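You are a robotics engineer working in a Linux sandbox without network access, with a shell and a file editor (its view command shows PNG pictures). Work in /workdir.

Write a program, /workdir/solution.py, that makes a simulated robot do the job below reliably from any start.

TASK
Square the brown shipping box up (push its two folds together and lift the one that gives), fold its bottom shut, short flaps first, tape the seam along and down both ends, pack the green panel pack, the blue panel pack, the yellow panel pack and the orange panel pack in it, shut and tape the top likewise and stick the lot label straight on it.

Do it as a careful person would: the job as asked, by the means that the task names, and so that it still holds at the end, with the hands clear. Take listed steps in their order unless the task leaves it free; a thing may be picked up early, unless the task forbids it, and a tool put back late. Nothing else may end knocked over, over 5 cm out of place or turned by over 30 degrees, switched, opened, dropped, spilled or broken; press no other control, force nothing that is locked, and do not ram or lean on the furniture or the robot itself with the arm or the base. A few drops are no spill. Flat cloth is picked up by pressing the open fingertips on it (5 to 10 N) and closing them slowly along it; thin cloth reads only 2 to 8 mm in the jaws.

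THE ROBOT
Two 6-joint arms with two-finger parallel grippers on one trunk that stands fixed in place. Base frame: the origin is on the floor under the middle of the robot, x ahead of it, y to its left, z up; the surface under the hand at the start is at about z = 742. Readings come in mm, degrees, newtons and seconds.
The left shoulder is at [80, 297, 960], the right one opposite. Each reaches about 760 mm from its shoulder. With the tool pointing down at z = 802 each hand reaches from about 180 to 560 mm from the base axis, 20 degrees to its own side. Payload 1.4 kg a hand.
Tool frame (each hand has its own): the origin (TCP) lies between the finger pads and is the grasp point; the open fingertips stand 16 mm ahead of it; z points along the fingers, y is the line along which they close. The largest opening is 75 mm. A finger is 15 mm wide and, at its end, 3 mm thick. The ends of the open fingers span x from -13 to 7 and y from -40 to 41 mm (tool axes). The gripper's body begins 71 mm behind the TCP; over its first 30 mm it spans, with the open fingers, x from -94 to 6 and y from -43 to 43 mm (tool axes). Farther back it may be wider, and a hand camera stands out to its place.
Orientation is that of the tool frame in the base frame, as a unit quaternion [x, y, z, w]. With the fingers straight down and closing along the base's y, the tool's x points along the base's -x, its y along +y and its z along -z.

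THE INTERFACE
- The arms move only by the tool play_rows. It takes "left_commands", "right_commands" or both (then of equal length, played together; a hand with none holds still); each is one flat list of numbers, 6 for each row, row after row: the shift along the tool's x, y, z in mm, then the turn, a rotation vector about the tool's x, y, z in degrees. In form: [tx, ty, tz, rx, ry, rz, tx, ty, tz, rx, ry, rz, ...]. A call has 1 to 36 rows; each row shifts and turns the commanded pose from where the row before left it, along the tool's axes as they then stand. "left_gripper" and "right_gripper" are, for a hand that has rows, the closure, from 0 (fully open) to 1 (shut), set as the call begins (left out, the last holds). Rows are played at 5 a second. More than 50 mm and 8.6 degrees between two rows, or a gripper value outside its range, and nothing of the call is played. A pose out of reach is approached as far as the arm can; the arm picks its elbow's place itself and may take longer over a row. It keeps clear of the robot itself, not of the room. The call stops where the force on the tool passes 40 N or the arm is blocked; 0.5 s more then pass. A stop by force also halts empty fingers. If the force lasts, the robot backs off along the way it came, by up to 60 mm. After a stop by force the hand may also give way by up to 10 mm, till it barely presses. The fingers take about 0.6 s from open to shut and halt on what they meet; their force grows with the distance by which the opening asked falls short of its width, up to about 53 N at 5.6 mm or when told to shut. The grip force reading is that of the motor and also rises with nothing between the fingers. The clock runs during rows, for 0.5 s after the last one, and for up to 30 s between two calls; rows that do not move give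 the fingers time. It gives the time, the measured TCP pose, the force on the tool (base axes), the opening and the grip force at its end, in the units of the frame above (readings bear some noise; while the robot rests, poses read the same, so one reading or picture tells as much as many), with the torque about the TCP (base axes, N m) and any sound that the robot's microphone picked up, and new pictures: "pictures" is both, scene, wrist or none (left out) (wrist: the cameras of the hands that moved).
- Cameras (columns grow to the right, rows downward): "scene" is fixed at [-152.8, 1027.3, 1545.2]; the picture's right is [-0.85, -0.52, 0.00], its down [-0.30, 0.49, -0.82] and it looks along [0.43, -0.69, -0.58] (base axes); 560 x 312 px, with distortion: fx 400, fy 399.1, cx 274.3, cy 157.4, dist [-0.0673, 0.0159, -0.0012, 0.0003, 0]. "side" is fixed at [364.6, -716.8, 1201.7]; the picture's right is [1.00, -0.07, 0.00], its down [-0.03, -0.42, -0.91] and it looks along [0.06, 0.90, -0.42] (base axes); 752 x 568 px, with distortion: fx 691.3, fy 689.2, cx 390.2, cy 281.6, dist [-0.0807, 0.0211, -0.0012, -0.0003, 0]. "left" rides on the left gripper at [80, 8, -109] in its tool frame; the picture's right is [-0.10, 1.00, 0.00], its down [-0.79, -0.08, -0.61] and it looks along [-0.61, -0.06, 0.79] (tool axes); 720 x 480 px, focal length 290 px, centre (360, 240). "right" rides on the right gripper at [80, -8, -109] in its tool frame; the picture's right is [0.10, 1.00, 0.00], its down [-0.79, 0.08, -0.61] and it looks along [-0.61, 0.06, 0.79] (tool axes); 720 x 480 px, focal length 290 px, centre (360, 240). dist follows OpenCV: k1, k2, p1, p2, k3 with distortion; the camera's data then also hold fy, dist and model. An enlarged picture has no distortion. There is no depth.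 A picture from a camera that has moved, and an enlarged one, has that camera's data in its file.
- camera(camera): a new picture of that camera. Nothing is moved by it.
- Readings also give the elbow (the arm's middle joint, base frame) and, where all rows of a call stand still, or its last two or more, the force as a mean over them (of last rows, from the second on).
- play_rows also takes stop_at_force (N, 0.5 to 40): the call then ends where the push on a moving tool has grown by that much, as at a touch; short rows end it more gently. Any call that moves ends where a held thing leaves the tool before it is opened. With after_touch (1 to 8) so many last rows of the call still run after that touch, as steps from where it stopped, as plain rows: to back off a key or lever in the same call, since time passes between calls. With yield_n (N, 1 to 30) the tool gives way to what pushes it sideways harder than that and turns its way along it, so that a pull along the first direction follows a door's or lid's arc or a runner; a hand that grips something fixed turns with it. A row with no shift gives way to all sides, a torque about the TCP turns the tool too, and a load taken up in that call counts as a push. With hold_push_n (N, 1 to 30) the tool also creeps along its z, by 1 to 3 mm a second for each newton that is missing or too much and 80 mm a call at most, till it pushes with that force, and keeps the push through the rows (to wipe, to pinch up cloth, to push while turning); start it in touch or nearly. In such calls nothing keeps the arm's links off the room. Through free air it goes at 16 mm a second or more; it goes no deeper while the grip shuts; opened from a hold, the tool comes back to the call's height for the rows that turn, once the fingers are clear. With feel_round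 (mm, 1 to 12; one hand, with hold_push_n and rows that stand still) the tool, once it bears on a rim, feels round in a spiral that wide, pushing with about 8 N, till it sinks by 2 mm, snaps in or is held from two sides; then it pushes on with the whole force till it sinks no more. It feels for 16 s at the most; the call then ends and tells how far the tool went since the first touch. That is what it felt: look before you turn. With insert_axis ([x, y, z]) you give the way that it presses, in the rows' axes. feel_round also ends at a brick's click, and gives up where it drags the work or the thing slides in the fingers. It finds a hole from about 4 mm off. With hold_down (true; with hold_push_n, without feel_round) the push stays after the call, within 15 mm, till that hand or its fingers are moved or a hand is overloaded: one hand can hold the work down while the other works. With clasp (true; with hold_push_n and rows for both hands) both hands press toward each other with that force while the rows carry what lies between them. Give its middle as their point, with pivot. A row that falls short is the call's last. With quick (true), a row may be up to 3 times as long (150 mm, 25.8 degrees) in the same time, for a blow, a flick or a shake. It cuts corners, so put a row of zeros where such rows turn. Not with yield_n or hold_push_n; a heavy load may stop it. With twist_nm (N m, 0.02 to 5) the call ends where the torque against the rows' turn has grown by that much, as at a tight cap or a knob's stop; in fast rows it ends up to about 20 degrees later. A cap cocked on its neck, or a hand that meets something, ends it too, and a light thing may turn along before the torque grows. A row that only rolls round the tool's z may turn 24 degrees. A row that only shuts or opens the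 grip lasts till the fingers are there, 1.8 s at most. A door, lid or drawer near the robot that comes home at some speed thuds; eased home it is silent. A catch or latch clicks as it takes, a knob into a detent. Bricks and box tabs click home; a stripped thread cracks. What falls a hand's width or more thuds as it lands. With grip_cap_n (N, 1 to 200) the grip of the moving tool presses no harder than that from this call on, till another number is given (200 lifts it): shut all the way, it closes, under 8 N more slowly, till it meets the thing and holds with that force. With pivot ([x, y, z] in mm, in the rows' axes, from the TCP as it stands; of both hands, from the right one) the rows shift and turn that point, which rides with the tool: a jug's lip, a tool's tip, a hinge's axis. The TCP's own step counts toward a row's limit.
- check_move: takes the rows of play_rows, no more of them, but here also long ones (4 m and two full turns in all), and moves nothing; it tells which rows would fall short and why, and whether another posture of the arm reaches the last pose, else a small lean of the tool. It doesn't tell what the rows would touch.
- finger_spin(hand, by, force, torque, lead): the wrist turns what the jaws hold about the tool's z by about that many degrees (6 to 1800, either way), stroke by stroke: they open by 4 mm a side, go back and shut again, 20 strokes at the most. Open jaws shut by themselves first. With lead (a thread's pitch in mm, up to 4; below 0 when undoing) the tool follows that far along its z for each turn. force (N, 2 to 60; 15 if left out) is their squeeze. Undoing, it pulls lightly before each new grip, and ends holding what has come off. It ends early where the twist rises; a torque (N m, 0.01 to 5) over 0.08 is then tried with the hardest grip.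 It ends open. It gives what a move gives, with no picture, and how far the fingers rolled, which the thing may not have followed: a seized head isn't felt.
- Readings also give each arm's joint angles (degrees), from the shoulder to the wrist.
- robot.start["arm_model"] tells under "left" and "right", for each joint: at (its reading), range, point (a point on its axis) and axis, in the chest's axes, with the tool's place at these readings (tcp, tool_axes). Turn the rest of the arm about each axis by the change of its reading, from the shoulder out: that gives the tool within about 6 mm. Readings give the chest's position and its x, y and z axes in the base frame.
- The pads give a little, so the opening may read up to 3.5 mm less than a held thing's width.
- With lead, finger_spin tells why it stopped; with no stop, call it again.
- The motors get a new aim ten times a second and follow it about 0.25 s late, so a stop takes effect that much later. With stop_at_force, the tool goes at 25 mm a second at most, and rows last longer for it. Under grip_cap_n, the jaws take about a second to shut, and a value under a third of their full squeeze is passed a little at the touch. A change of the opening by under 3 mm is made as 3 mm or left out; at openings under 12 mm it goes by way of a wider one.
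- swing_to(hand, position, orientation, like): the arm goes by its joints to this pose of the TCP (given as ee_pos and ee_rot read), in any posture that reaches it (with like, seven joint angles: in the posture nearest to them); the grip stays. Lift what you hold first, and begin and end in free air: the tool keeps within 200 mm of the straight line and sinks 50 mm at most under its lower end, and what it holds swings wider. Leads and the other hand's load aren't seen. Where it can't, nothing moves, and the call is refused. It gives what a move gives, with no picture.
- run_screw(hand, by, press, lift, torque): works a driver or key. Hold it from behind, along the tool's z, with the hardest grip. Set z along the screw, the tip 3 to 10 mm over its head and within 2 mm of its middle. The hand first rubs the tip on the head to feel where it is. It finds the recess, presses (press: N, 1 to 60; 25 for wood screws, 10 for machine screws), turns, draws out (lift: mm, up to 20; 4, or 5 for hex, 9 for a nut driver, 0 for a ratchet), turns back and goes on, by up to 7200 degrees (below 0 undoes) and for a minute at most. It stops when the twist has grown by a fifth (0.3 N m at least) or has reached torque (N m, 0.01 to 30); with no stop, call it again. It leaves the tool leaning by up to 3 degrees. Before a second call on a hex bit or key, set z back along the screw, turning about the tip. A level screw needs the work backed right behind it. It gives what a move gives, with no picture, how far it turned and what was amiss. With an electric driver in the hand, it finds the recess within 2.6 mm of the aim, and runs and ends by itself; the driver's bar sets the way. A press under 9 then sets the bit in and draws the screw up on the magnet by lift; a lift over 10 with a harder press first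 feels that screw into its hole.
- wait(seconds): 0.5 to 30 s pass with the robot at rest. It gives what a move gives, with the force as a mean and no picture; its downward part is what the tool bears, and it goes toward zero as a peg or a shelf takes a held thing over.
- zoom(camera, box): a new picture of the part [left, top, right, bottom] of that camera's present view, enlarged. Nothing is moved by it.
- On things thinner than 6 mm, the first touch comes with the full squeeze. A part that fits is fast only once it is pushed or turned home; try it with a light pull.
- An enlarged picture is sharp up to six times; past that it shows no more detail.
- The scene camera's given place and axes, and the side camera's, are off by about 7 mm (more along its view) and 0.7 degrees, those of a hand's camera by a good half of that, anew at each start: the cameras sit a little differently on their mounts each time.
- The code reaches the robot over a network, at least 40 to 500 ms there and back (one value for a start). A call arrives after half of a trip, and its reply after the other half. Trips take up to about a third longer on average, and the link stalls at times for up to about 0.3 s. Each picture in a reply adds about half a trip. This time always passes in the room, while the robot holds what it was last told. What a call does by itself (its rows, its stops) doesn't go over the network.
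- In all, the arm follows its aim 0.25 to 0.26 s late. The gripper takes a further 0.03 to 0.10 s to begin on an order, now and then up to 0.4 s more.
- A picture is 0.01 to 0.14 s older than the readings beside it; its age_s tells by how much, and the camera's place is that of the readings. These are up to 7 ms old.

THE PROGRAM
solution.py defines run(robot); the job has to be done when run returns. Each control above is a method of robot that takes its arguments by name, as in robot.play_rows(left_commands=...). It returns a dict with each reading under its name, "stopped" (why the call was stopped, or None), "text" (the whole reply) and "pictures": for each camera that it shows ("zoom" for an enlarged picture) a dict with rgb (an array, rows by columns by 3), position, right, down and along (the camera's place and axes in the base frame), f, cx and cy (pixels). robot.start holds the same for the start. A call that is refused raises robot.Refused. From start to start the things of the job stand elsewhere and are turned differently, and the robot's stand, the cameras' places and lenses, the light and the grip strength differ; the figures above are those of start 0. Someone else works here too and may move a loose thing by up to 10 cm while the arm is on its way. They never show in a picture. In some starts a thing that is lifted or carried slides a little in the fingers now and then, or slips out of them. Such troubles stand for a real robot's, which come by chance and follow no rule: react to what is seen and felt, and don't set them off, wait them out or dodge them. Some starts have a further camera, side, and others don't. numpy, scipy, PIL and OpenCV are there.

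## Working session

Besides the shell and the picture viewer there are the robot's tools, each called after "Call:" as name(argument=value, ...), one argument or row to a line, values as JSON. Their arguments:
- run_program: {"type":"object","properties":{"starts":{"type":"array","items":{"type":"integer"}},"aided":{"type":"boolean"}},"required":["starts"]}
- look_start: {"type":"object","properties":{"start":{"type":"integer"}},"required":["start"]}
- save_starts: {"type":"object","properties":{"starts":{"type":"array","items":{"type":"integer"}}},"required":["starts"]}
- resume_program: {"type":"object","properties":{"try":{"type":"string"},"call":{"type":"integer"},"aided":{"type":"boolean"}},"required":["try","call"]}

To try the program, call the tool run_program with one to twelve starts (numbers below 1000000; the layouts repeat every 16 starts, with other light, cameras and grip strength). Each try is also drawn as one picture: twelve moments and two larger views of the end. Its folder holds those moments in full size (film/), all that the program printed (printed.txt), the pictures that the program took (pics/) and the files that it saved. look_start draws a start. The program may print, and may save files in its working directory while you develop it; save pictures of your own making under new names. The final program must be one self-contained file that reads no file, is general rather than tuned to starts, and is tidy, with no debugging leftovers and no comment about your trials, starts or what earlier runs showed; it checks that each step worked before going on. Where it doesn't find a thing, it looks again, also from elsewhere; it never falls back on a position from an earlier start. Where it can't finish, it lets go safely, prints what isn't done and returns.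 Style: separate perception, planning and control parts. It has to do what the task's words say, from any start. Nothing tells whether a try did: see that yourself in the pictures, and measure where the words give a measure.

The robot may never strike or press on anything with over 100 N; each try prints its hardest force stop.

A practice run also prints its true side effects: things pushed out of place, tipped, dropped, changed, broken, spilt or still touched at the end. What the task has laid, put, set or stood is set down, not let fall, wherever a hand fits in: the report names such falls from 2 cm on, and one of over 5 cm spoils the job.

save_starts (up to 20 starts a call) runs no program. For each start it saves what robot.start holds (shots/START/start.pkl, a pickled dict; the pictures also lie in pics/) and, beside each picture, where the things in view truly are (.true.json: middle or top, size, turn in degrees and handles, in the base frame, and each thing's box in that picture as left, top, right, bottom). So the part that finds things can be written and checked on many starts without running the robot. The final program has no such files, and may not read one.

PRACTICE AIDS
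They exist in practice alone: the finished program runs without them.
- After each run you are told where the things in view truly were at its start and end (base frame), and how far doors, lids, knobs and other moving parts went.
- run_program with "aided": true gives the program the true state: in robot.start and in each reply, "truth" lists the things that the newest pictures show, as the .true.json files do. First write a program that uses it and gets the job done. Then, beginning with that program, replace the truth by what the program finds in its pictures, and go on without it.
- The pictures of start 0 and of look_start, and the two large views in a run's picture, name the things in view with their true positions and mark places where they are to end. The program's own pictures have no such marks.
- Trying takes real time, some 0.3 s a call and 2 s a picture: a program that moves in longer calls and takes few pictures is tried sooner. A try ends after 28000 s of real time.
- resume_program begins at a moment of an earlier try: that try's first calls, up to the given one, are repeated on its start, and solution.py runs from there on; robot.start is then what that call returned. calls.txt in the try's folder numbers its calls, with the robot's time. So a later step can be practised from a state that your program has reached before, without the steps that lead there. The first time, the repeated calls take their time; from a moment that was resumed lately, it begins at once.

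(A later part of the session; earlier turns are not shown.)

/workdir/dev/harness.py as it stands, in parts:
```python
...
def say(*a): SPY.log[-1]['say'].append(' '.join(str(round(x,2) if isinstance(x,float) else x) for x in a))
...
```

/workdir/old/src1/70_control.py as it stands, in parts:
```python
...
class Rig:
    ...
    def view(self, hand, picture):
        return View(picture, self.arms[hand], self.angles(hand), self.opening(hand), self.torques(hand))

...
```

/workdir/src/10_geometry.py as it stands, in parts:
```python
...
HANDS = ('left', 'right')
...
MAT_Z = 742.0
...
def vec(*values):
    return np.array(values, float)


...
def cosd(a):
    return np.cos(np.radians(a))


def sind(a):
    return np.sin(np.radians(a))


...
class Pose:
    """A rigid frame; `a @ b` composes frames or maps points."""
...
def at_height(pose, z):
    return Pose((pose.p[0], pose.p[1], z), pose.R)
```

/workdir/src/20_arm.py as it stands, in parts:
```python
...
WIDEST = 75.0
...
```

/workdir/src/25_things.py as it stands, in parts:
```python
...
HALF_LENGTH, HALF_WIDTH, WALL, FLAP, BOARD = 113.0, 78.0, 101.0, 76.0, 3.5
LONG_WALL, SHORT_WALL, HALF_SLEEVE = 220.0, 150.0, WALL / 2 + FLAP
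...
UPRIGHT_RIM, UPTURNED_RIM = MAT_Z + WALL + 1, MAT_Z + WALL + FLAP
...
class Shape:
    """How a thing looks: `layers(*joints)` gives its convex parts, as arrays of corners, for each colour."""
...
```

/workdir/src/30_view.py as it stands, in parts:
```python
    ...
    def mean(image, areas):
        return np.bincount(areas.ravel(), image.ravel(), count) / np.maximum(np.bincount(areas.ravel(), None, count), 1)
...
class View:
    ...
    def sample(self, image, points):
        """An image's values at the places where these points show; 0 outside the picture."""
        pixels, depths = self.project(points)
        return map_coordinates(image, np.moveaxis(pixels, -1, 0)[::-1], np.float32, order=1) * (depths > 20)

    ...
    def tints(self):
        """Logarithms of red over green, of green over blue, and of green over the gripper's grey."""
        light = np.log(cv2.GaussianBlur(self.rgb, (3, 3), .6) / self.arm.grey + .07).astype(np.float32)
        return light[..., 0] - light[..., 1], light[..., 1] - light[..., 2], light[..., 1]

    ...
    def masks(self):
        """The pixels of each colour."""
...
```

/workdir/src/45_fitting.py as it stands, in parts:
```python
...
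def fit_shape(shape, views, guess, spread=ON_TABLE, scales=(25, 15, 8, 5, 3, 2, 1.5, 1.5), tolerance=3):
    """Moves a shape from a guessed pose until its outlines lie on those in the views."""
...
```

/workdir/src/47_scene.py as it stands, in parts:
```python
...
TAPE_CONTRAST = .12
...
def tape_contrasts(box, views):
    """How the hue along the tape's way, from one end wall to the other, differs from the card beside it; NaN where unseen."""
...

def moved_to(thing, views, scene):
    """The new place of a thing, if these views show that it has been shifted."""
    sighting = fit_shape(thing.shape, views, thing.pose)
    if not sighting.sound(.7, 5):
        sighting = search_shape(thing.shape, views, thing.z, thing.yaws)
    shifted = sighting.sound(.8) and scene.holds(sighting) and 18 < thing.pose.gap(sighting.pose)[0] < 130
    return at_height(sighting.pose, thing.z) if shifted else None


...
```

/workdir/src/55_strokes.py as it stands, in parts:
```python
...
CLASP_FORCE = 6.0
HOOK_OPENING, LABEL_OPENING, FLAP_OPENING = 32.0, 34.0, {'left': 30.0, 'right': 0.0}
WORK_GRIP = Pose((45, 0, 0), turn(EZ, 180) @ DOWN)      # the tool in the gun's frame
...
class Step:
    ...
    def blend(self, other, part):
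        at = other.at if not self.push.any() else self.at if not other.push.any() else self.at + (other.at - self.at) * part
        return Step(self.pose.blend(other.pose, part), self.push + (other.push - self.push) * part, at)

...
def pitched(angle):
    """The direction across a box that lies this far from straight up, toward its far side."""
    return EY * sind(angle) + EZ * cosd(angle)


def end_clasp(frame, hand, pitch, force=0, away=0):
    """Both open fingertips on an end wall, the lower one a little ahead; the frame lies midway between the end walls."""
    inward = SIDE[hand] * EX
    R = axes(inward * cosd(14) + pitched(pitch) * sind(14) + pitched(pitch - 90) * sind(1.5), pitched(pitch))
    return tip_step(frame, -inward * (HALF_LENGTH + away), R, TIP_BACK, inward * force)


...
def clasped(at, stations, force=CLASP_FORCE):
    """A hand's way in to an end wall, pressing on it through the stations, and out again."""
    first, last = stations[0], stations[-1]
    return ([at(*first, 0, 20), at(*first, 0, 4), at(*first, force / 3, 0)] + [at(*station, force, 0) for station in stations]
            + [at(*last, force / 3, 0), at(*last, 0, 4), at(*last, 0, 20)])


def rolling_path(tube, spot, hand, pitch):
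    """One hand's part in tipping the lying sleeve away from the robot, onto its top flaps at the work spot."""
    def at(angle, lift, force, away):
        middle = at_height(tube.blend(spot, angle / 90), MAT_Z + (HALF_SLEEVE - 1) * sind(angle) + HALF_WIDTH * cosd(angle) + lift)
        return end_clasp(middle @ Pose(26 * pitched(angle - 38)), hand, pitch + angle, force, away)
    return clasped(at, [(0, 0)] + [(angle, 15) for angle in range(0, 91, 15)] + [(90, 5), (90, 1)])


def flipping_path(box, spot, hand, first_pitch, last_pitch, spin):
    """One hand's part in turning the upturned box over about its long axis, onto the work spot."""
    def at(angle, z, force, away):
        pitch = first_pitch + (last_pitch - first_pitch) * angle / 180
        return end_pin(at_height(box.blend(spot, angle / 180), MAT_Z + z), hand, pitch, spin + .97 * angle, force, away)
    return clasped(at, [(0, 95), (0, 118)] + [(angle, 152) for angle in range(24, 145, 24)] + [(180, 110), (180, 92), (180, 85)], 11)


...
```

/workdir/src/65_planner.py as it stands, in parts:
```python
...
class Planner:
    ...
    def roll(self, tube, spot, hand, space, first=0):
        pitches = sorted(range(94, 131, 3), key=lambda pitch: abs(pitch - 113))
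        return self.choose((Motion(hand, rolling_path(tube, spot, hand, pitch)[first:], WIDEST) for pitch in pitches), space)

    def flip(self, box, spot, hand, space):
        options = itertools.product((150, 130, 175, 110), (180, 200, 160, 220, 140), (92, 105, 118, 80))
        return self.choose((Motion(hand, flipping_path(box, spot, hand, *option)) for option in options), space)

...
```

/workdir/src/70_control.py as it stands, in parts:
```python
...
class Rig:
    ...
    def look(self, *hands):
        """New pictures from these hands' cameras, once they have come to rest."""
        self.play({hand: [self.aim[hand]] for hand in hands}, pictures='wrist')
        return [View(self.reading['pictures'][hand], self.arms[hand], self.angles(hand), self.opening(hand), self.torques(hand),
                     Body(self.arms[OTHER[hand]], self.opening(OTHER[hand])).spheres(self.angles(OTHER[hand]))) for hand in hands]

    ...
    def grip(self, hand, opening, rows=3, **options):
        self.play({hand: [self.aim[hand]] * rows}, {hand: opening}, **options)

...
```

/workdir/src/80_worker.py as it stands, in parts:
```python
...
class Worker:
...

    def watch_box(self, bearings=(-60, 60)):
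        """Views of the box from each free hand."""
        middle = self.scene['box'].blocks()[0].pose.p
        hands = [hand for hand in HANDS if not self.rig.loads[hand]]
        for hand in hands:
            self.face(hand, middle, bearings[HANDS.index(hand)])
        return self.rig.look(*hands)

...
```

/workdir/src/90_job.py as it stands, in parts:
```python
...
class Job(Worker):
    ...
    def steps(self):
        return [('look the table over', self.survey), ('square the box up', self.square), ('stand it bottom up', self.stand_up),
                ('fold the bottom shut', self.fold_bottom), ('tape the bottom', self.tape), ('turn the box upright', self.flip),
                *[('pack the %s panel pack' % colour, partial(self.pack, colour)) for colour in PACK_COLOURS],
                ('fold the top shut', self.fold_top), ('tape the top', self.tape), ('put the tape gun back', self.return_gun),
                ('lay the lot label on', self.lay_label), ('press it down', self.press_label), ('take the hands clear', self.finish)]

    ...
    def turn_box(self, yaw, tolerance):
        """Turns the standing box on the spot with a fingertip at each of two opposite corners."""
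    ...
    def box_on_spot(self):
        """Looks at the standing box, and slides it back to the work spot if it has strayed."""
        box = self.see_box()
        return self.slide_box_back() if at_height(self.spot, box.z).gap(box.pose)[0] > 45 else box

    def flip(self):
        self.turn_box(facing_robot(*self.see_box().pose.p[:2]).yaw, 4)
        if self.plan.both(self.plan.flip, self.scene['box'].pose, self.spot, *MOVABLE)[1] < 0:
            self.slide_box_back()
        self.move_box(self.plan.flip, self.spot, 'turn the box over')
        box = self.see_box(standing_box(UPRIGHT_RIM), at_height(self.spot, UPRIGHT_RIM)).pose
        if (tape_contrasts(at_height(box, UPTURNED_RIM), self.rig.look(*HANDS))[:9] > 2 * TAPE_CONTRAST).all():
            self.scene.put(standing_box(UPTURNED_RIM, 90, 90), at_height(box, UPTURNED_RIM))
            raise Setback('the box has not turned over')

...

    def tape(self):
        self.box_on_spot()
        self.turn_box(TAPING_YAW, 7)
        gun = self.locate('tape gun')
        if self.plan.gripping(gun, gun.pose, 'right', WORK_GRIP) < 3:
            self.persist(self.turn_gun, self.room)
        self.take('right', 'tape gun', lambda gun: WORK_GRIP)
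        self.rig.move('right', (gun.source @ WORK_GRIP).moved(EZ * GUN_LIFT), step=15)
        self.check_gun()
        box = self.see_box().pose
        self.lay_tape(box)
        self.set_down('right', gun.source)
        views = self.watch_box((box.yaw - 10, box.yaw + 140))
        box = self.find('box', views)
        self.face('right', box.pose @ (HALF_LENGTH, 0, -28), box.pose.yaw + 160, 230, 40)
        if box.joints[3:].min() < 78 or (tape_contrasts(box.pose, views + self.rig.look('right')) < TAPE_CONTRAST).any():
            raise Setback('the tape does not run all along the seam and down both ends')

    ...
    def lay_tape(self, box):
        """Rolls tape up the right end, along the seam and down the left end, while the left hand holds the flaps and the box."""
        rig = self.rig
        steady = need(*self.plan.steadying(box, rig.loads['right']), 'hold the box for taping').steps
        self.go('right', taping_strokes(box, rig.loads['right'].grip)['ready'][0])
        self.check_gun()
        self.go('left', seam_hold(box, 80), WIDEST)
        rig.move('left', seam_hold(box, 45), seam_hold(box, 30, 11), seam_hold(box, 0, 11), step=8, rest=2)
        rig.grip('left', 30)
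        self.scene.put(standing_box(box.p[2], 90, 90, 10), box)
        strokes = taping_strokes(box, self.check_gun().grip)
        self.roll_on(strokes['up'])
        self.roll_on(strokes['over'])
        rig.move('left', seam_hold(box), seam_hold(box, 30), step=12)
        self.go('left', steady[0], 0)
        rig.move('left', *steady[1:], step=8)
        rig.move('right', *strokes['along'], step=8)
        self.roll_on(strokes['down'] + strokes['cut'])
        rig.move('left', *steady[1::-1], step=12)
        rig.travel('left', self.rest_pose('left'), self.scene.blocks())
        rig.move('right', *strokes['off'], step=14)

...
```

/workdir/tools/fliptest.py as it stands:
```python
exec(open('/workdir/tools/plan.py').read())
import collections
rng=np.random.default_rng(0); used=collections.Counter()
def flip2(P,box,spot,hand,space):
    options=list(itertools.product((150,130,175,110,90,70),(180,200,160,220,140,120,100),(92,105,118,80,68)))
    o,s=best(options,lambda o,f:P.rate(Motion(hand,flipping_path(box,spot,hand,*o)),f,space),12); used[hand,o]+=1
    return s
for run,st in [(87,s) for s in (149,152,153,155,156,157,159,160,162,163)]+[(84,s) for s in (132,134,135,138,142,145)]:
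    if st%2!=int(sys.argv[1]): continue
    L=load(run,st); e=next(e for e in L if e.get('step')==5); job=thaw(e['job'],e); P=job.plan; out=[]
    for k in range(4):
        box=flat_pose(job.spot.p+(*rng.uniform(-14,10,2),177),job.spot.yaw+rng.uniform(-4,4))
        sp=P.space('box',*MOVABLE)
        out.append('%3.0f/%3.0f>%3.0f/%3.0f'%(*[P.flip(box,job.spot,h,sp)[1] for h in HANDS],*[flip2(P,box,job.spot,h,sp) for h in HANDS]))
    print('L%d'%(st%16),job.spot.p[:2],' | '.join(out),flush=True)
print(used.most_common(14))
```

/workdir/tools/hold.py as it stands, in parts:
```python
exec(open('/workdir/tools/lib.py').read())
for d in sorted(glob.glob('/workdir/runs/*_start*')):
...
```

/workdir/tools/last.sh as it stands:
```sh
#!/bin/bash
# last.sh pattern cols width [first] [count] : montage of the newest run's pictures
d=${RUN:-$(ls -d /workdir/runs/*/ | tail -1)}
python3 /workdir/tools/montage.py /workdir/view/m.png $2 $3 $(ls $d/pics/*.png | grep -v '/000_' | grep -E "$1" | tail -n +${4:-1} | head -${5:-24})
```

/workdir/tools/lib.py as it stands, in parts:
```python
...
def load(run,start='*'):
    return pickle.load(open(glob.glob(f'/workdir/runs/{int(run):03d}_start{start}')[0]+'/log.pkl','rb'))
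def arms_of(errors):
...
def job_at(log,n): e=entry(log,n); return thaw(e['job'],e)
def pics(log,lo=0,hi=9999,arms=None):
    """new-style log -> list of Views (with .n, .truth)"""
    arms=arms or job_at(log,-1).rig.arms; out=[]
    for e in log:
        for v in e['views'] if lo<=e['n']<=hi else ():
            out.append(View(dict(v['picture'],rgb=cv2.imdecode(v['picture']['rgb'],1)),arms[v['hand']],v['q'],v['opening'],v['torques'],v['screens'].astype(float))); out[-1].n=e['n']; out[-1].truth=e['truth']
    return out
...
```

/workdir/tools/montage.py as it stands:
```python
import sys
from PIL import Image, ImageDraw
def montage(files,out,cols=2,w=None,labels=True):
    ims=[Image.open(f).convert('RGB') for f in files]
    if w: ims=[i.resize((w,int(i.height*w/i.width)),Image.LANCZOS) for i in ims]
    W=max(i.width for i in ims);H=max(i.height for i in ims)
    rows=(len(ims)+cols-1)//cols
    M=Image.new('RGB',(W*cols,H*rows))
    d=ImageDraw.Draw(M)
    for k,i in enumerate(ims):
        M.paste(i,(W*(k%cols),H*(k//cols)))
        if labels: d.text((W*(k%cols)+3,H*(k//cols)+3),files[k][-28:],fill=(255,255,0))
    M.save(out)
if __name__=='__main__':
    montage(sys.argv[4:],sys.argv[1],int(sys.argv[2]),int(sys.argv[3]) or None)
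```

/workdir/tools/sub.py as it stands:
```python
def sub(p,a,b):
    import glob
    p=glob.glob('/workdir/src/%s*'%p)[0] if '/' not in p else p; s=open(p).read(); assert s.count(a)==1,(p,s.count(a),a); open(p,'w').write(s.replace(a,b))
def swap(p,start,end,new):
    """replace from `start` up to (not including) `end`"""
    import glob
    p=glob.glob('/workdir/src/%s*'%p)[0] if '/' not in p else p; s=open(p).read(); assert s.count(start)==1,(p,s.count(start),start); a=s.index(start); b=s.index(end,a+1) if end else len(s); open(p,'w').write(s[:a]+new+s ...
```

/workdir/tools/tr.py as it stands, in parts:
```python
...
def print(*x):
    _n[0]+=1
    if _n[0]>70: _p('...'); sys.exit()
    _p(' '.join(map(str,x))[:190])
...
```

```bash
cd /workdir && sed -i 's/(150,130,175,110,90,70),(180,200,160,220,140,120,100),(92,105,118,80,68)/(130,150,110,175,200),(180,160,200,140),(118,105,131,144,157,92)/' tools/fliptest.py && (timeout 550 python3 tools/fliptest.py 0 > /tmp/f0.txt &  timeout 550 python3 tools/fliptest.py 1 > /tmp/f1.txt; wait); cat /tmp/f0.txt /tmp/f1.txt
```

```text
L8 [380. -40.]   3/ -4>  3/ 13 |   6/-29>  6/ 12 |   7/ 10>  7/ 14 |  12/ 11> 12/ 16
L12 [395. -20.]  20/  3> 16/ 16 |  20/ 20> 16/ 20 |  18/  4> 16/ 14 |  20/ 20> 16/ 20
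L0 [380.  20.]  19/  8> 13/ 12 |  19/ 20> 13/ 20 |  18/ 20> 13/ 20 |  19/ 20> 13/ 20
L2 [380. -40.]   7/  6>  7/ 20 |   0/  1>  0/ 14 |   6/  8>  6/ 16 |  17/ -1> 17/ 20
L4 [395. -40.]   6/  7>  6/ 20 |  -2/  9> -2/ 12 |   8/ -0>  8/ 16 |   4/  6>  4/ 14
L6 [395. -40.]  19/ -1> 19/ 13 |  20/-15> 16/ 20 |  20/ -2> 20/ 15 |  20/-28> 15/ 16
L10 [425. -20.]  20/ 20> 20/ 20 |  19/ 15> 18/ 20 |  20/ 17> 20/ 17 |  20/ 17> 20/ 17
L14 [395. -40.]  20/ 20> 16/ 20 |  20/ 14> 16/ 15 |  18/ 20> 20/ 19 |  20/ 19> 16/ 19
[(('left', (130, 180, 118)), 13), (('left', (130, 180, 105)), 12), (('right', (130, 180, 131)), 11), (('right', (130, 180, 118)), 11), (('right', (150, 180, 131)), 3), (('left', (110, 180, 92)), 3), (('right', (130, 180, 157)), 3), (('right', (150, 180, 157)), 2), (('right', (130, 180, 144)), 2), (('left', (130, 160, 118)), 2), (('left', (130, 180, 92)), 1), (('left', (130, 140, 131)), 1)]
L5 [425.   0.]  16/ 20> 16/ 20 |   9/ 20>  9/ 20 |  12/ 20> 12/ 20 |  10/ 20> 10/ 18
L9 [410.   0.]  20/  2> 20/ 19 |  20/ 20> 20/ 20 |  19/ 16> 19/ 19 |  20/ 20> 20/ 20
L11 [395. -40.]  20/  9> 20/ 14 |  20/ 20> 20/ 20 |  16/ 18> 15/ 18 |  18/ 20> 18/ 20
L13 [395. -20.]   7/ 10>  7/ 15 |  10/ 20> 10/ 20 |  16/ 20> 16/ 20 |  17/ 10> 17/ 15
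L15 [395. -40.]  20/ 20> 20/ 20 |  20/ 20> 20/ 15 |  20/ 16> 20/ 16 |  20/ 17> 20/ 17
L3 [395. -55.]  -1/ -3> -1/ 20 |  -1/-21> -1/ 17 |  -2/ -1> -2/ 13 |  -1/-25> -1/ 15
L7 [380.  20.]   5/ 20> 13/ 20 |   5/ 20> 13/ 20 |   5/ 20> 13/ 20 |   4/ 20> 13/ 20
L1 [410. -20.]  20/ 20> 20/ 20 |  20/ 11> 20/ 13 |  14/ 20> 16/ 20 |  20/ 15> 20/ 15
[(('right', (130, 180, 118)), 20), (('left', (130, 180, 118)), 14), (('left', (130, 180, 105)), 7), (('right', (130, 180, 131)), 7), (('left', (130, 200, 105)), 3), (('left', (130, 160, 157)), 3), (('left', (110, 180, 105)), 2), (('left', (130, 180, 131)), 2), (('right', (130, 180, 144)), 2), (('right', (150, 180, 157)), 1), (('right', (150, 180, 144)), 1), (('right', (130, 180, 157)), 1), (('left', (150, 160, 157)), 1)]
```

```bash
cd /workdir && cat > /tmp/e.py <<'E'
exec(open('/workdir/tools/sub.py').read())
sub('65',"itertools.product((150, 130, 175, 110), (180, 200, 160, 220, 140), (92, 105, 118, 80))","itertools.product((130, 150, 110), (180, 160, 200, 140), (118, 105, 131, 144, 157, 92))")
sub('55',"HOOK_OPENING, LABEL_OPENING, FLAP_OPENING = 32.0, 34.0, {","HOOK_OPENING, CLASP_OPENING, LABEL_OPENING, FLAP_OPENING = 32.0, 62.0, 34.0, {")
swap('55','def rolling_path','def flipping_path','''def rolling_path(tube, spot, hand, pitch):
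    """One hand's part in tipping the lying sleeve onto its top flaps at the work spot; it would hang upright from the lower fingertips."""
    def at(angle, lift, force, away):
        middle = at_height(tube.blend(spot, angle / 90), MAT_Z + (HALF_SLEEVE - 1) * sind(angle) + HALF_WIDTH * cosd(angle) + lift)
        between = 34 * pitched(angle - 94) + (CLASP_OPENING + 3) / 2 * pitched(pitch + angle - 90)
        return end_clasp(middle @ Pose(between), hand, pitch + angle, force, away)
    return clasped(at, [(0, 0)] + [(angle, 15) for angle in range(0, 91, 15)] + [(90, 5), (90, 1)])


''')
sub('55',"pitched(pitch - 90) * sind(1.5)","pitched(pitch - 90) * sind(2)")
sub('65',"rolling_path(tube, spot, hand, pitch)[first:], WIDEST)","rolling_path(tube, spot, hand, pitch)[first:], CLASP_OPENING)")
E
python3 /tmp/e.py
cat > /tmp/a.py <<'E'
exec(open('/workdir/tools/lib.py').read())
np.set_printoptions(precision=2)
def share(box,views):
    pts=box@np.array(list(itertools.product(range(-96,97,6),range(-12,13,6),[2])))
    side=box@np.array(list(itertools.product(range(-96,97,6),(-60,-50,-40,40,50,60),[2])))
    out=[]
    for v in views:
        c=v.sample(v.clear,pts)>.9; cs=v.sample(v.clear,side)>.9
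        red=v.tints[0]+v.tints[2]
        out.append('o%.2f sd%.2f'%(v.sample(v.masks['orange'],pts)[c].mean(), np.subtract(*np.percentile(np.r_[v.sample(red,pts)[c],v.sample(red,side)[cs]],(85,15)))))
    return ' '.join(out)
for d in sorted(glob.glob('runs/08[347]_start*')):
    L=pickle.load(open(d+'/log.pkl','rb'))
    n=next((e['n'] for e in L if e['where'][-2:]==['flip','look']),None)
    if not n: continue
    m=[e['n'] for e in L if e['n']<n and e['where'][-2:]==['watch_box','look'] and 'flip' in e['where']][-2]
    b0=job_at(L,m+1).scene['box'].pose; b1=at_height(job_at(L,n-1).scene['box'].pose,UPTURNED_RIM)
    print(d[5:],'closed',share(b0,pics(L,m,m)),'| open',share(b1,pics(L,n,n)))
E
python3 /tmp/a.py
```

```text
083_start100 closed o1.00 sd0.13 o1.00 sd0.13 | open o0.10 sd0.57 o0.00 sd0.49
083_start101 closed o1.00 sd0.12 o1.00 sd0.13 | open o0.05 sd0.45 o0.00 sd0.56
083_start104 closed o1.00 sd0.15 o1.00 sd0.17 | open o0.08 sd0.40 o0.00 sd0.41
083_start106 closed o1.00 sd0.15 o1.00 sd0.15 | open o0.07 sd0.41 o0.00 sd0.50
083_start108 closed o1.00 sd0.26 o1.00 sd0.23 | open o0.37 sd0.81 o0.19 sd0.75
083_start109 closed o1.00 sd0.20 o1.00 sd0.20 | open o0.17 sd0.39 o0.00 sd0.43
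083_start110 closed o1.00 sd0.11 o1.00 sd0.11 | open o0.11 sd0.82 o0.00 sd0.75
083_start111 closed o1.00 sd0.12 o1.00 sd0.12 | open o0.06 sd0.42 o0.00 sd0.48
083_start96 closed o1.00 sd0.15 o1.00 sd0.15 | open o0.11 sd0.63 o0.04 sd0.66
083_start98 closed o1.00 sd0.12 o0.80 sd0.19 | open o0.04 sd0.43 o0.00 sd0.54
083_start99 closed o1.00 sd0.24 o1.00 sd0.23 | open o0.00 sd0.72 o0.00 sd0.53
084_start132 closed o1.00 sd0.17 o1.00 sd0.24 | open o0.09 sd0.40 o0.00 sd0.39
084_start134 closed o1.00 sd0.29 o0.45 sd0.37 | open o0.50 sd0.80 o0.29 sd0.93
084_start135 closed o1.00 sd0.21 o1.00 sd0.25 | open o0.20 sd0.49 o0.00 sd0.53
084_start137 closed o1.00 sd0.12 o1.00 sd0.12 | open o0.02 sd0.45 o0.00 sd0.40
084_start138 closed o1.00 sd0.12 o1.00 sd0.12 | open o0.13 sd0.41 o0.00 sd0.41
084_start139 closed o1.00 sd0.13 o1.00 sd0.12 | open o0.06 sd0.42 o0.11 sd0.57
084_start141 closed o1.00 sd0.16 o1.00 sd0.15 | open o0.03 sd0.48 o0.00 sd0.50
084_start142 closed o1.00 sd0.11 o1.00 sd0.13 | open o0.06 sd0.45 o0.00 sd0.46
084_start144 closed o1.00 sd0.13 o1.00 sd0.13 | open o0.01 sd0.47 o0.00 sd0.48
084_start145 closed o1.00 sd0.14 o1.00 sd0.20 | open o0.02 sd0.40 o0.00 sd0.44
084_start146 closed o1.00 sd0.11 o0.92 sd0.16 | open o0.09 sd0.48 o0.00 sd0.43
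084_start147 closed o1.00 sd0.23 o1.00 sd0.28 | open o0.00 sd0.48 o0.02 sd0.53
087_start149 closed o1.00 sd0.16 o1.00 sd0.17 | open o0.09 sd0.35 o0.00 sd0.43
087_start153 closed o1.00 sd0.25 o1.00 sd0.22 | open o0.19 sd0.56 o0.04 sd0.47
087_start155 closed o1.00 sd0.11 o1.00 sd0.14 | open o0.07 sd0.59 o0.15 sd0.55
087_start156 closed o1.00 sd0.11 o1.00 sd0.12 | open o0.06 sd0.41 o0.00 sd0.51
087_start157 closed o1.00 sd0.27 o1.00 sd0.26 | open o0.17 sd0.60 o0.06 sd0.55
087_start159 closed o1.00 sd0.10 o1.00 sd0.10 | open o0.06 sd0.57 o0.00 sd0.71
087_start160 closed o1.00 sd0.14 o1.00 sd0.16 | open o0.07 sd0.39 o0.00 sd0.50
087_start162 closed o1.00 sd0.27 o0.98 sd0.32 | open o0.50 sd0.57 o0.22 sd0.69
087_start163 closed o1.00 sd0.11 o1.00 sd0.17 | open o0.00 sd0.45 o0.00 sd0.48
```

```bash
cd /workdir && cat tools/hold.py; python3 tools/hold.py 87 | cut -c1-170
```

```text
exec(open('/workdir/tools/lib.py').read())
for d in sorted(glob.glob('/workdir/runs/*_start*')):
    run,st=os.path.basename(d).split('_start')
    if int(run)<int(sys.argv[1]) or not os.path.exists(d+'/log.pkl'): continue
    L=load(run,st)
    for k,e in enumerate(L):
        if e['where'][-1:]==['grip'] and 'lay_tape' in e['where'] and 'travel' not in e['where'] and 'job' in e:
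            o=[]
            for x in L[k-2:k+1]:
                j=job_at(L,x['n']); b=j.scene['box'].pose; T=x['truth']; t=b.inv()@j.rig.tool('left')@FINGERTIP
                mid=b.inv()@(np.add(T['box']['centre'],T['box back wall']['centre'])/2)
                w='bottom' if b.p[2]>900 else 'top'
                o.append('v%5.1f z%5.1f box%5.1f F%3.0f %2.0f/%2.0f'%(t[1],t[2],mid[1],x['left_force'][2],T['box front %s flap'%w]['now'],T['box back %s flap'%w]['now']))
            print(run,st,w[0],' | '.join(o))
087 148 b v -1.6 z 82.5 box  0.7 F  1 51/48 | v -0.5 z  6.1 box  0.4 F 16 90/88 | v -7.2 z  5.6 box  8.8 F 11 90/50
087 148 b v  1.7 z 81.8 box -1.3 F  1 18/45 | v  4.1 z  3.2 box -5.2 F 15 14/90 | v 12.1 z  3.8 box -4.1 F 12 18/90
087 148 b v  0.3 z 85.6 box -0.6 F -1 18/53 | v  4.0 z  2.9 box -2.0 F 16 12/90 | v 12.5 z  3.5 box -2.0 F 12 18/90
087 148 b v  0.8 z 83.7 box  1.8 F  0 18/53 | v  2.1 z  3.6 box -1.9 F 16 12/90 | v 10.4 z  3.8 box -2.6 F 12 18/90
087 149 b v -1.7 z 84.6 box -2.2 F  1 -0/ 1 | v -1.0 z  5.6 box -4.7 F 16 -0/ 1 | v -3.2 z  5.1 box -2.5 F 14 -0/-0
087 149 t v  3.5 z 84.0 box  0.8 F  0 90/90 | v -0.5 z  6.2 box  0.8 F 18 90/90 | v -1.8 z  6.2 box  0.1 F 14 90/90
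087 151 b v -0.4 z 85.5 box  0.5 F  1 50/48 | v  0.7 z  6.3 box  1.2 F 14 90/89 | v -6.8 z  5.5 box 10.1 F 13 90/49
087 152 b v  0.3 z 87.1 box  0.3 F  0 50/47 | v  2.5 z  4.8 box  0.3 F 15 90/89 | v -0.0 z  4.4 box  2.0 F 12 90/90
087 153 b v  4.5 z 85.7 box -0.5 F -0 51/48 | v  1.9 z  7.6 box -0.5 F 15 90/90 | v -0.0 z  7.6 box  2.3 F 14 90/90
087 153 t v  1.4 z 85.5 box  0.6 F  1 50/53 | v -0.4 z  8.0 box  0.6 F 19 90/90 | v -0.5 z  8.2 box  0.6 F 17 90/90
087 155 b v -1.2 z 82.5 box  0.8 F -1 51/48 | v -1.0 z  7.2 box -2.4 F 14 90/90 | v -0.7 z  7.2 box -2.8 F 12 90/90
087 155 t v  0.8 z 87.5 box  1.4 F -1 49/53 | v -0.8 z  8.9 box  1.4 F 16 89/90 | v -4.3 z  8.5 box  1.4 F 14 90/90
087 156 b v  2.0 z 82.5 box -0.7 F  0 51/49 | v  2.4 z  6.5 box -0.7 F 17 90/89 | v -0.4 z  6.2 box  3.9 F 14 90/90
087 156 t v -0.9 z 84.8 box -0.2 F  1 50/53 | v  1.0 z  7.2 box -0.2 F 18 90/90 | v  0.2 z  7.1 box -0.1 F 17 90/90
087 157 b v -2.4 z 86.2 box  0.3 F  1 51/48 | v  0.9 z  5.7 box -1.5 F 17 90/90 | v -0.9 z  5.1 box -0.1 F 13 90/90
087 157 t v  0.4 z 87.0 box  1.8 F -2 49/53 | v -1.6 z  6.2 box  1.8 F 19 90/90 | v -2.4 z  6.4 box  1.8 F 16 90/90
087 159 b v -0.2 z 83.5 box  1.6 F  2 52/50 | v  0.6 z  6.0 box  0.9 F 17 90/89 | v -2.8 z  5.5 box  5.5 F 14 90/90
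087 159 t v  1.2 z 85.6 box  2.1 F -0 49/53 | v  0.5 z  7.0 box  2.1 F 17 89/90 | v -3.8 z  6.7 box  2.5 F 13 90/90
087 160 b v  2.4 z 84.2 box -3.0 F  1 51/49 | v  3.3 z  7.1 box -3.4 F 17 90/90 | v  2.8 z  7.0 box -2.0 F 14 90/90
087 160 t v  4.0 z 86.2 box -1.7 F  1 50/53 | v  2.8 z  8.1 box -1.7 F 19 90/90 | v  2.5 z  8.1 box -2.0 F 16 90/90
087 162 b v -1.1 z 80.5 box  0.8 F  1 51/48 | v  0.5 z  7.1 box  0.1 F 18 90/89 | v -4.1 z  6.4 box  7.5 F 13 90/90
087 163 b v -0.2 z 87.5 box  1.6 F -1 50/47 | v  0.1 z  6.1 box  1.3 F 17 90/88 | v -4.4 z  5.5 box 10.8 F 12 90/90
087 163 t v  1.5 z 85.4 box  2.6 F  0 50/53 | v  1.2 z  6.6 box  2.6 F 18 88/90 | v -2.2 z  6.1 box  3.3 F 15 90/90
```

```bash
cd /workdir && python3 tools/hold.py 72 | awk -F'|' '{split($1,a," "); print a[1],a[2],a[3],$2}' | grep -v "90/90\|90/89\|89/90" ; python3 tools/tr.py 87 151 275 296 -t box,gun -h | cut -c1-190
```

```text
072 78 b  v  0.6 z  5.4 box  2.9 F 16 90/88 
073 67 b  v  1.6 z  5.2 box  2.0 F 16 90/87 
073 69 t  v  1.8 z  7.8 box -1.5 F 19 88/90 
073 94 b  v  0.2 z  6.4 box  3.0 F 15 90/88 
075 86 b  v  1.8 z  7.7 box -1.6 F 17 90/88 
075 86 t  v  1.7 z  7.9 box -0.0 F 17 88/90 
075 92 b  v  4.5 z  5.8 box -1.4 F 16 90/88 
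081 84 b  v -0.7 z  7.1 box -0.2 F 16 90/88 
083 100 b  v  1.2 z  5.7 box -1.3 F 18 90/87 
083 100 t  v  1.1 z  6.0 box  2.2 F 17 88/90 
083 108 b  v  4.3 z  7.2 box -1.4 F 14 90/88 
083 98 b  v  3.0 z  7.7 box  1.1 F 17 90/88 
083 98 t  v  3.9 z  8.4 box -1.0 F 20 88/90 
083 99 b  v  1.9 z  5.6 box  1.0 F 16 90/88 
084 132 b  v -1.0 z  5.6 box  0.4 F 16 90/88 
084 134 b  v  0.2 z  6.9 box -2.1 F 16 90/87 
084 134 t  v  3.2 z  7.1 box -0.6 F 20 88/90 
084 142 t  v -1.0 z  6.8 box  5.3 F 17 88/90 
084 146 b  v  4.0 z  6.0 box  1.1 F 16 90/88 
084 147 b  v  0.6 z  5.3 box  2.1 F 16 90/88 
087 148 b  v -0.5 z  6.1 box  0.4 F 16 90/88 
087 148 b  v  4.1 z  3.2 box -5.2 F 15 14/90 
087 148 b  v  4.0 z  2.9 box -2.0 F 16 12/90 
087 148 b  v  2.1 z  3.6 box -1.9 F 16 12/90 
087 149 b  v -1.0 z  5.6 box -4.7 F 16 -0/ 1 
087 163 b  v  0.1 z  6.1 box  1.3 F 17 90/88 
087 163 t  v  1.2 z  6.6 box  2.6 F 18 88/90 
275 504s check_gun>check_load>look R  r[543,-146,1066] F[1,0,-4] w21.8 mid(396,-2,868)y-45 t90 w87 B95/95/50/48 T-0/-0/1/-0 gun(549,-155,1098)y130 t91
276 504s lay_tape>check_gun>check_load    
       load True [42.5  0.  -3.1]
278 509s tape>lay_tape L  l[337,49,940] F[-1,0,14] w74.5 mid(396,-1,868)y-45 t90 w87 B92/93/90/89 T-0/-0/1/-0 gun(549,-155,1098)y130 t91
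279 511s tape>lay_tape>grip L  l[332,44,939] F[-2,0,13] w30.4 mid(402,6,869)y-45 t91 w87 B92/92/90/49 T-0/-0/-3/-0 gun(549,-155,1098)y130 t91
281 512s lay_tape>check_gun>check_load    
       load True [42.5  0.1 -2.9]
282 515s tape>lay_tape>roll_on R  r[524,-126,1067] F[4,-4,-5] w21.8 mid(402,6,869)y-45 t91 w87 B92/92/90/49 T-0/-0/-2/-0 gun(531,-138,1100)y128 t91
       ov right 1.19
283 518s tape>lay_tape>roll_on R  r[525,-128,1098] F[-2,-1,-6] w21.8 mid(402,6,869)y-45 t91 w87 B92/92/90/49 T-0/-0/-2/-0 gun(530,-137,1130)y127 t91
284 522s tape>lay_tape>roll_on R  r[509,-112,1127] F[2,-1,2] w21.8 mid(404,5,868)y-45 t90 w87 B94/92/90/44 T-0/-0/-4/-0 gun(513,-121,1162)y120 t92
       ov right -2.64
285 525s tape>lay_tape>roll_on R  r[480,-88,1136] F[5,-3,3] w21.8 mid(402,6,869)y-45 t91 w87 B96/93/91/44 T-0/-0/-3/-0 gun(480,-94,1171)y-15 t93
286 527s tape>lay_tape L  l[342,41,965] F[1,-2,-1] w30.3 mid(378,24,868)y-42 t90 w90 B93/93/90/44 T-0/-0/-3/-0 gun(470,-78,1167)y44 t92
287 529s lay_tape>go>travel L  l[387,89,970] F[0,-1,1] w0.0 mid(386,69,868)y-62 t90 w87 B92/93/71/54 T-0/-0/-3/2 gun(467,-75,1159)y140 t90
288 533s tape>lay_tape L  l[395,81,943] F[-2,4,22] w0.0 mid(404,80,868)y-72 t90 w87 B92/93/53/58 T-0/-0/-1/2 gun(463,-72,1124)y-166 t83
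289 541s tape>lay_tape R  r[258,124,1064] F[0,0,-4] w21.8 mid(404,80,868)y-72 t90 w87 B92/92/53/58 T-0/-0/-0/2 gun(247,146,1088)y-63 t78
290 543s tape>lay_tape R  r[249,140,1095] F[-2,-1,-5] w21.8 mid(404,80,868)y-72 t90 w87 B92/92/53/58 T-0/-0/-1/2 gun(234,160,1118)y-56 t84
291 548s tape>lay_tape>roll_on R  r[234,154,1056] F[-1,1,-4] w21.8 mid(404,80,868)y-72 t90 w87 B92/92/53/58 T-0/-0/-1/2 gun(217,184,1073)y-59 t85
       ov right 43.51 | PRINT Trying again: the roller finds nothing to press on.
292 551s recover LR  l[385,109,979] F[-1,0,-2] w0.0 r[225,150,1087] F[0,-1,-6] w21.8 mid(402,82,868)y-71 t90 w87 B92/92/52/49 T0/-0/-1/2 gun(210,179,1103)y-59 t86
293 557s set_down>go>travel R  r[491,-194,1015] F[0,0,0] w0.0 mid(402,82,868)y-71 t90 w87 B92/92/52/49 T0/-0/-0/2 gun(210,179,1103)y-59 t86 stopped:stopped in row 26 (right hand): the held t
       PRINT Trying again: a move was stopped in row 26 (right hand): the held thing left the tool.
294 559s recover LR  l[374,138,1007] F[0,-1,1] w0.0 r[464,-186,1045] F[0,-2,-2] w0.0 mid(402,82,868)y-71 t90 w87 B92/92/51/49 T0/-0/-0/2 gun(210,179,1103)y-59 t86
```

```bash
cd /workdir && cat > /tmp/e.py <<'E'
exec(open('/workdir/tools/sub.py').read())
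sub('90',"        rig.grip('left', 30)\n","")
sub('90',"""        if (tape_contrasts(at_height(box, UPTURNED_RIM), self.rig.look(*HANDS))[:9] > 2 * TAPE_CONTRAST).all():""","""        if shows_taped_top(self.rig.look(*HANDS), at_height(box, UPTURNED_RIM)):""")
sub('47',"def moved_to(",'''def shows_taped_top(views, box):
    """Whether there is tape all along the middle of this rim, as there cannot be on an open box."""
    strip = box @ np.array(list(itertools.product(range(-96, 97, 6), range(-12, 13, 6), [2])))
    return sum(view.sample((view.masks['orange'] - .7) * view.clear, strip).sum() for view in views) > 0


def moved_to(''')
E
python3 /tmp/e.py
cat > dev/x5.py <<'E'
def main(job):
    rig=job.rig; box=job.scene['box'].pose
    def chk(tag):
        views=rig.look('left')
        for flaps in ((90,90),(50,90),(90,50)):
            s=fit_shape(Shape(partial(box_layers,box.p[2]-MAT_Z),[0,90,90,*flaps],[3,0,0,10,10]),views,box,vec(6,6,1.5,0,0,2))
            say(tag,flaps,s.joints,float(s.share),float(s.length))
        SPY.camera(camera='scene')
    chk('down')
    rig.grip('left',30)
    chk('up')
E
./build.py 87_151:278 dev/x5.py
```

```text
resume 087_start151 call 278 step 4
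```

Call:
resume_program(
  try="087_start151",
  call=278,
  aided=true,
)

```text
start 151: the program ran to its end; ended at 513 s after 7 calls; force stops 0; side effects: lot carton front bottom is still touched; lot gun is still touched; lot carton back bottom is still touched; picture: runs/089_start151/film.png
truly, at the start (base frame, mm): brown shipping box middle [363.0, -91.0, 744.0], turned -82.0 degrees; green panel pack middle [317.0, 171.0, 760.0], turned 103.0 degrees; brown shipping box inside top [319.0, -96.0, 820.0], turned -82.0 degrees; blue panel pack middle [550.0, 85.0, 760.0], turned -9.0 degrees; yellow panel pack middle [388.0, -400.0, 761.0], turned 53.0 degrees; orange panel pack middle [596.0, -414.0, 761.0], turned -40.0 degrees; lot label middle [493.0, 214.0, 815.0], turned -74.0 degrees; brown shipping box back bottom flap middle [294.0, -251.0, 753.0], turned to 0.0 degrees (shut 90.0, open 0.0); brown shipping box back wall middle [383.0, -239.0, 753.0], turned to 178.0 degrees (shut 90.0, open 0.0); brown shipping box right bottom flap middle [303.0, -285.0, 746.0], turned to -0.0 degrees (shut 90.0, open 0.0); brown shipping box left wall middle [358.0, -56.0, 750.0], turned to 2.0 degrees (shut 90.0, open 0.0); brown shipping box right wall middle [387.0, -274.0, 746.0], turned to 2.0 degrees (shut 90.0, open 0.0); brown shipping box left bottom flap middle [274.0, -67.0, 750.0], turned to 0.0 degrees (shut 90.0, open 0.0); brown shipping box left top flap middle [443.0, -45.0, 750.0], turned to 0.0 degrees (shut 90.0, open 0.0); brown shipping box back top flap middle [471.0, -228.0, 753.0], turned to 0.0 degrees (shut 90.0, open 0.0); brown shipping box front bottom flap middle [275.0, -102.0, 744.0], turned to 0.0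 degrees (shut 90.0, open 0.0)
truly, at the end (base frame, mm): brown shipping box middle [345.0, -47.0, 870.0], turned -45.0 degrees; green panel pack middle [321.0, 241.0, 760.0], turned 122.0 degrees; brown shipping box inside top [399.0, 8.0, 914.0], turned -45.0 degrees; blue panel pack middle [496.0, 361.0, 760.0], turned 9.0 degrees; yellow panel pack middle [280.0, -437.0, 760.0], turned 58.0 degrees; orange panel pack middle [596.0, -414.0, 761.0], turned -40.0 degrees; lot label middle [493.0, 214.0, 815.0], turned -74.0 degrees; brown shipping box left bottom flap middle [348.0, 58.0, 913.0], turned to 92.2 degrees (shut 90.0, open 0.0); red tape gun middle [551.0, -156.0, 1003.0], turned 130.0 degrees; brown shipping box front bottom flap middle [372.0, -19.0, 920.0], turned to 90.4 degrees (shut 90.0, open 0.0); brown shipping box left wall middle [322.0, 85.0, 867.0], turned to 88.3 degrees (shut 90.0, open 0.0); brown shipping box back bottom flap middle [430.0, 33.0, 923.0], turned to 84.1 degrees (shut 90.0, open 0.0); brown shipping box back wall middle [456.0, 59.0, 868.0], turned to 91.7 degrees (shut 90.0, open 0.0); brown shipping box right bottom flap middle [453.0, -45.0, 916.0], turned to 92.2 degrees (shut 90.0, open 0.0); brown shipping box left top flap middle [322.0, 83.0, 782.0], turned to -0.0 degrees (shut 90.0, open 0.0); brown shipping box front top flap middle [344.0, -50.0, 781.0], turned to -2.2 degrees (shut 90.0, open 0.0)
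truly, parts that move: brown shipping box back bottom flap turns from 90 (shut) to 0 (open) degrees: 0 at the start, 0 to 90.4 on the way, 84.1 at the end; brown shipping box back wall turns from 90 (shut) to 0 (open) degrees: 178 at the start, 45 to 178 on the way, 91.7 at the end; brown shipping box right bottom flap turns from 90 (shut) to 0 (open) degrees: -0 at the start, -0 to 170.1 on the way, 92.2 at the end; brown shipping box left wall turns from 90 (shut) to 0 (open) degrees: 2 at the start, 2 to 135 on the way, 88.3 at the end; brown shipping box right wall turns from 90 (shut) to 0 (open) degrees: 2 at the start, 2 to 135 on the way, 87.4 at the end; brown shipping box left bottom flap turns from 90 (shut) to 0 (open) degrees: 0 at the start, 0 to 169.7 on the way, 92.2 at the end; brown shipping box left top flap turns from 90 (shut) to 0 (open) degrees: 0 at the start, 0 to 0 on the way, -0 at the end; brown shipping box back top flap turns from 90 (shut) to 0 (open) degrees: 0 at the start, -0.4 to 0.5 on the way, -0.2 at the end
```

```bash
cd /workdir && python3 tools/tr.py 89 151 -t box | cut -c1-190; tools/last.sh 'left' 2 560
```

```text
278 509s __init__    mid(396,-1,868)y-45 t90 w87 B92/93/90/89 T-0/-0/1/-0
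280 510s main>chk    
       down (90, 90) [ 1.8 90.  90.  92.6 90.2] 0.97 416.32
       down (50, 90) [ 1.9 90.  90.  50.5 90.6] 0.81 375.8
       down (90, 50) [ 1.5 90.  90.  92.2 50.2] 0.87 358.41
282 512s main>grip L   mid(400,6,869)y-45 t91 w87 B92/92/90/84 T-0/-0/-2/-0
284 513s main>chk    
       up (90, 90) [ 1.  90.  90.  88.8 89.6] 0.96 432.0
       up (50, 90) [ 1.2 90.  90.  50.4 89.6] 0.93 432.97
       up (90, 50) [ 0.9 90.  90.  88.7 49.9] 0.95 433.12
```

View /workdir/view/m.png

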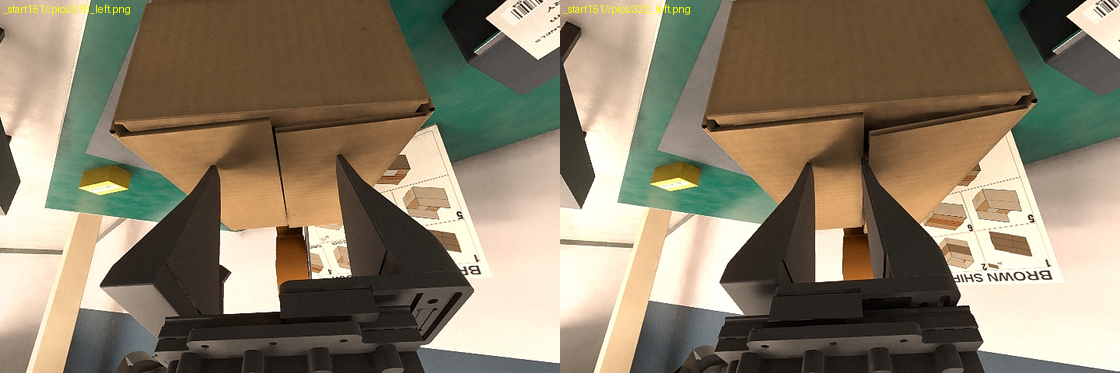

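```bash
cd /workdir && grep -n "rig.grip('left', 30)\|shows_taped_top\|CLASP_OPENING" src/*.py | cut -c1-170; python3 tools/tr.py 87 148 250 290 -t box | cut -c1-190
```

```text
src/47_scene.py:117:def shows_taped_top(views, box):
src/55_strokes.py:8:HOOK_OPENING, CLASP_OPENING, LABEL_OPENING, FLAP_OPENING = 32.0, 62.0, 34.0, {'left': 30.0, 'right': 0.0}
src/55_strokes.py:162:        between = 34 * pitched(angle - 94) + (CLASP_OPENING + 3) / 2 * pitched(pitch + angle - 90)
src/65_planner.py:115:        return self.choose((Motion(hand, rolling_path(tube, spot, hand, pitch)[first:], CLASP_OPENING) for pitch in pitches), space)
src/90_job.py:204:        if shows_taped_top(self.rig.look(*HANDS), at_height(box, UPTURNED_RIM)):
250 543s lay_tape>go>travel L   mid(390,-40,868)y-46 t90 w87 B93/93/51/48 T-0/-0/1/-0
251 548s tape>lay_tape L   mid(390,-40,868)y-46 t90 w87 B93/93/90/88 T-0/-0/1/-0
252 549s tape>lay_tape>grip L   mid(396,-35,868)y-46 t90 w87 B93/93/90/50 T-0/-0/-2/-0
254 550s lay_tape>check_gun>check_load    
       load True [43.  -0.3 -3.3]
255 554s tape>lay_tape>roll_on R   
       ov right -2.98
257 562s tape>lay_tape>roll_on R   mid(396,-35,868)y-46 t90 w87 B93/93/90/45 T-0/-0/-2/-0
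       ov right 1.09
259 567s tape>lay_tape L   mid(374,-10,868)y-48 t90 w88 B93/93/60/45 T-0/-0/-2/-0
260 570s lay_tape>go>travel L   mid(430,26,868)y-78 t90 w92 B93/93/28/45 T-0/-0/-10/-0
       PRINT Trying again: something holds the left arm back.
261 573s recover LR   mid(452,34,868)y-91 t90 w89 B93/93/5/45 T-0/-0/-4/-0
262 579s set_down>go>travel R   mid(452,34,868)y-91 t90 w89 B93/93/4/45 T-0/-0/-4/-0
264 580s recover>set_down>check_load    
       load True [42.4 -0.2 -3.1]
271 591s recover>set_down    
       see tape gun [ 398.  -514.7  769.1] -121.8 [] share 0.98 doubt 1.14
272 592s go>travel>resync    mid(446,44,874)y-89 t93 w87 B93/93/4/45 T-0/-0/-1/-0
273 595s face>go>travel L   mid(426,46,868)y-88 t90 w87 B92/92/18/45 T-0/-0/-1/-0
274 598s face>go>travel R   mid(426,46,868)y-88 t90 w87 B92/92/18/45 T-0/0/-1/-0
276 599s box_on_spot>see_box>watch_box    
       see box [423.   47.5 917.1] -88.4 [ 2.6 65.9 65.  29.  43.7] share 0.85 doubt 0.67 | need slide the box back 9.26
278 609s perform>go>travel L   mid(426,46,868)y-88 t90 w87 B92/92/18/45 T0/0/-1/-0
282 615s move_box>perform>confirm_box    
       conf [427.2  47.9 919.2] -88.0 [ 5.  65.9 69.9 19.7 49.5] share 0.97 doubt 0.88 | PRINT Trying again: something has been moved.
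288 630s box_on_spot>see_box>watch_box    
       see box [423.8  40.4 918.2] -88.2 [-1.1 76.7 73.2 65.  43.7] share 0.69 doubt 0.98 | need slide the box back 9.31
```

```bash
cd /workdir && cat > /tmp/e.py <<'E'
exec(open('/workdir/tools/sub.py').read())
sub('90',"('tape the bottom', self.tape), ('turn the box upright', self.flip),","('tape the bottom', partial(self.tape, self.fold_bottom)),\n                ('turn the box upright', self.flip),")
sub('90',"('tape the top', self.tape), ('put the tape gun back', self.return_gun),","('tape the top', partial(self.tape, self.fold_top)),\n                ('put the tape gun back', self.return_gun),")
sub('90',"""    def tape(self):
        self.box_on_spot()
""","""    def tape(self, fold_again):
        if self.box_on_spot().joints[3:].min() < 30:
            self.turn_box(self.spot.yaw, 8)
            fold_again()
""")
E
python3 /tmp/e.py; ./build.py; cat tools/dryall.sh; tools/dryall.sh 2>&1 | tail -40 | cut -c1-200
```

```text
#!/bin/bash
# dry-run layouts in two processes
L=${@:-0 1 2 3 4 5 6 7 8 9 10 11 12 13 14 15}
echo $L | tr ' ' '\n' | OMP_NUM_THREADS=1 OPENBLAS_NUM_THREADS=1 xargs -P2 -I{} sh -c 'python3 /workdir/tools/dry.py {} > /tmp/dry_{}.txt 2>&1'
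for k in $L; do cat /tmp/dry_$k.txt | cut -c1-150 | awk '{k=$0; sub(/^\[[0-9]+\]/,"",k); if(!(k in s)){s[k]=1; print}}' | grep -v "persist:\|^\[[0-9]*\] \['" | tail -9; done
   cpu 39
== layout 3
[441] reached step 16 t 1095.3
   cpu 32
== layout 4
[472] reached step 16 t 1095.6
   cpu 24
== layout 5
[464] reached step 16 t 1095.2
   cpu 20
== layout 6
[452] reached step 16 t 1078.0
   cpu 25
== layout 7
[516] reached step 16 t 1195.6
   cpu 30
== layout 8
[446] reached step 16 t 1071.8
   cpu 26
== layout 9
[482] reached step 16 t 1124.0
   cpu 27
== layout 10
[488] reached step 16 t 1141.0
   cpu 27
== layout 11
[465] reached step 16 t 1096.3
   cpu 21
== layout 12
[450] reached step 16 t 1085.8
   cpu 20
== layout 13
[457] reached step 16 t 1094.3
   cpu 31
== layout 14
[468] reached step 16 t 1102.0
   cpu 22
== layout 15
[451] reached step 16 t 1065.7
   cpu 18
```

```bash
cd /workdir && head -3 /tmp/dry_[012].txt | cut -c1-150; cat > tools/sumup.py <<'E'
# sumup.py RUN: one line per start + distinct setbacks
import sys,glob,pickle,numpy as np
for d in sorted(glob.glob('/workdir/runs/%03d_start*'%int(sys.argv[1])),key=lambda d:int(d.split('start')[1])):
    L=pickle.load(open(d+'/log.pkl','rb')); st=int(d.split('start')[1]); T=L[-1]['truth']
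    top=' '.join('%.0f@%.0f'%(T[k]['now'],T[k]['centre'][2]) for k in ('box front top flap','box back top flap','box left top flap','box right top flap') if k in T)
    print(st,'L%d'%(st%16),top)
    for e in L:
        for s in e['say']:
            if s.startswith('PRINT') and not s.startswith("PRINT ['"): print('    ',e['n'],'s%s'%e.get('step'),s[6:].replace('Trying again: ','')[:110])
E
```

```text
==> /tmp/dry_0.txt <==
== layout 0
[434] reached step 16 t 1044.0
   cpu 28

==> /tmp/dry_1.txt <==
== layout 1
[437] reached step 16 t 1052.3
   cpu 19

==> /tmp/dry_2.txt <==
== layout 2
[507] reached step 16 t 1197.3
   cpu 39
```

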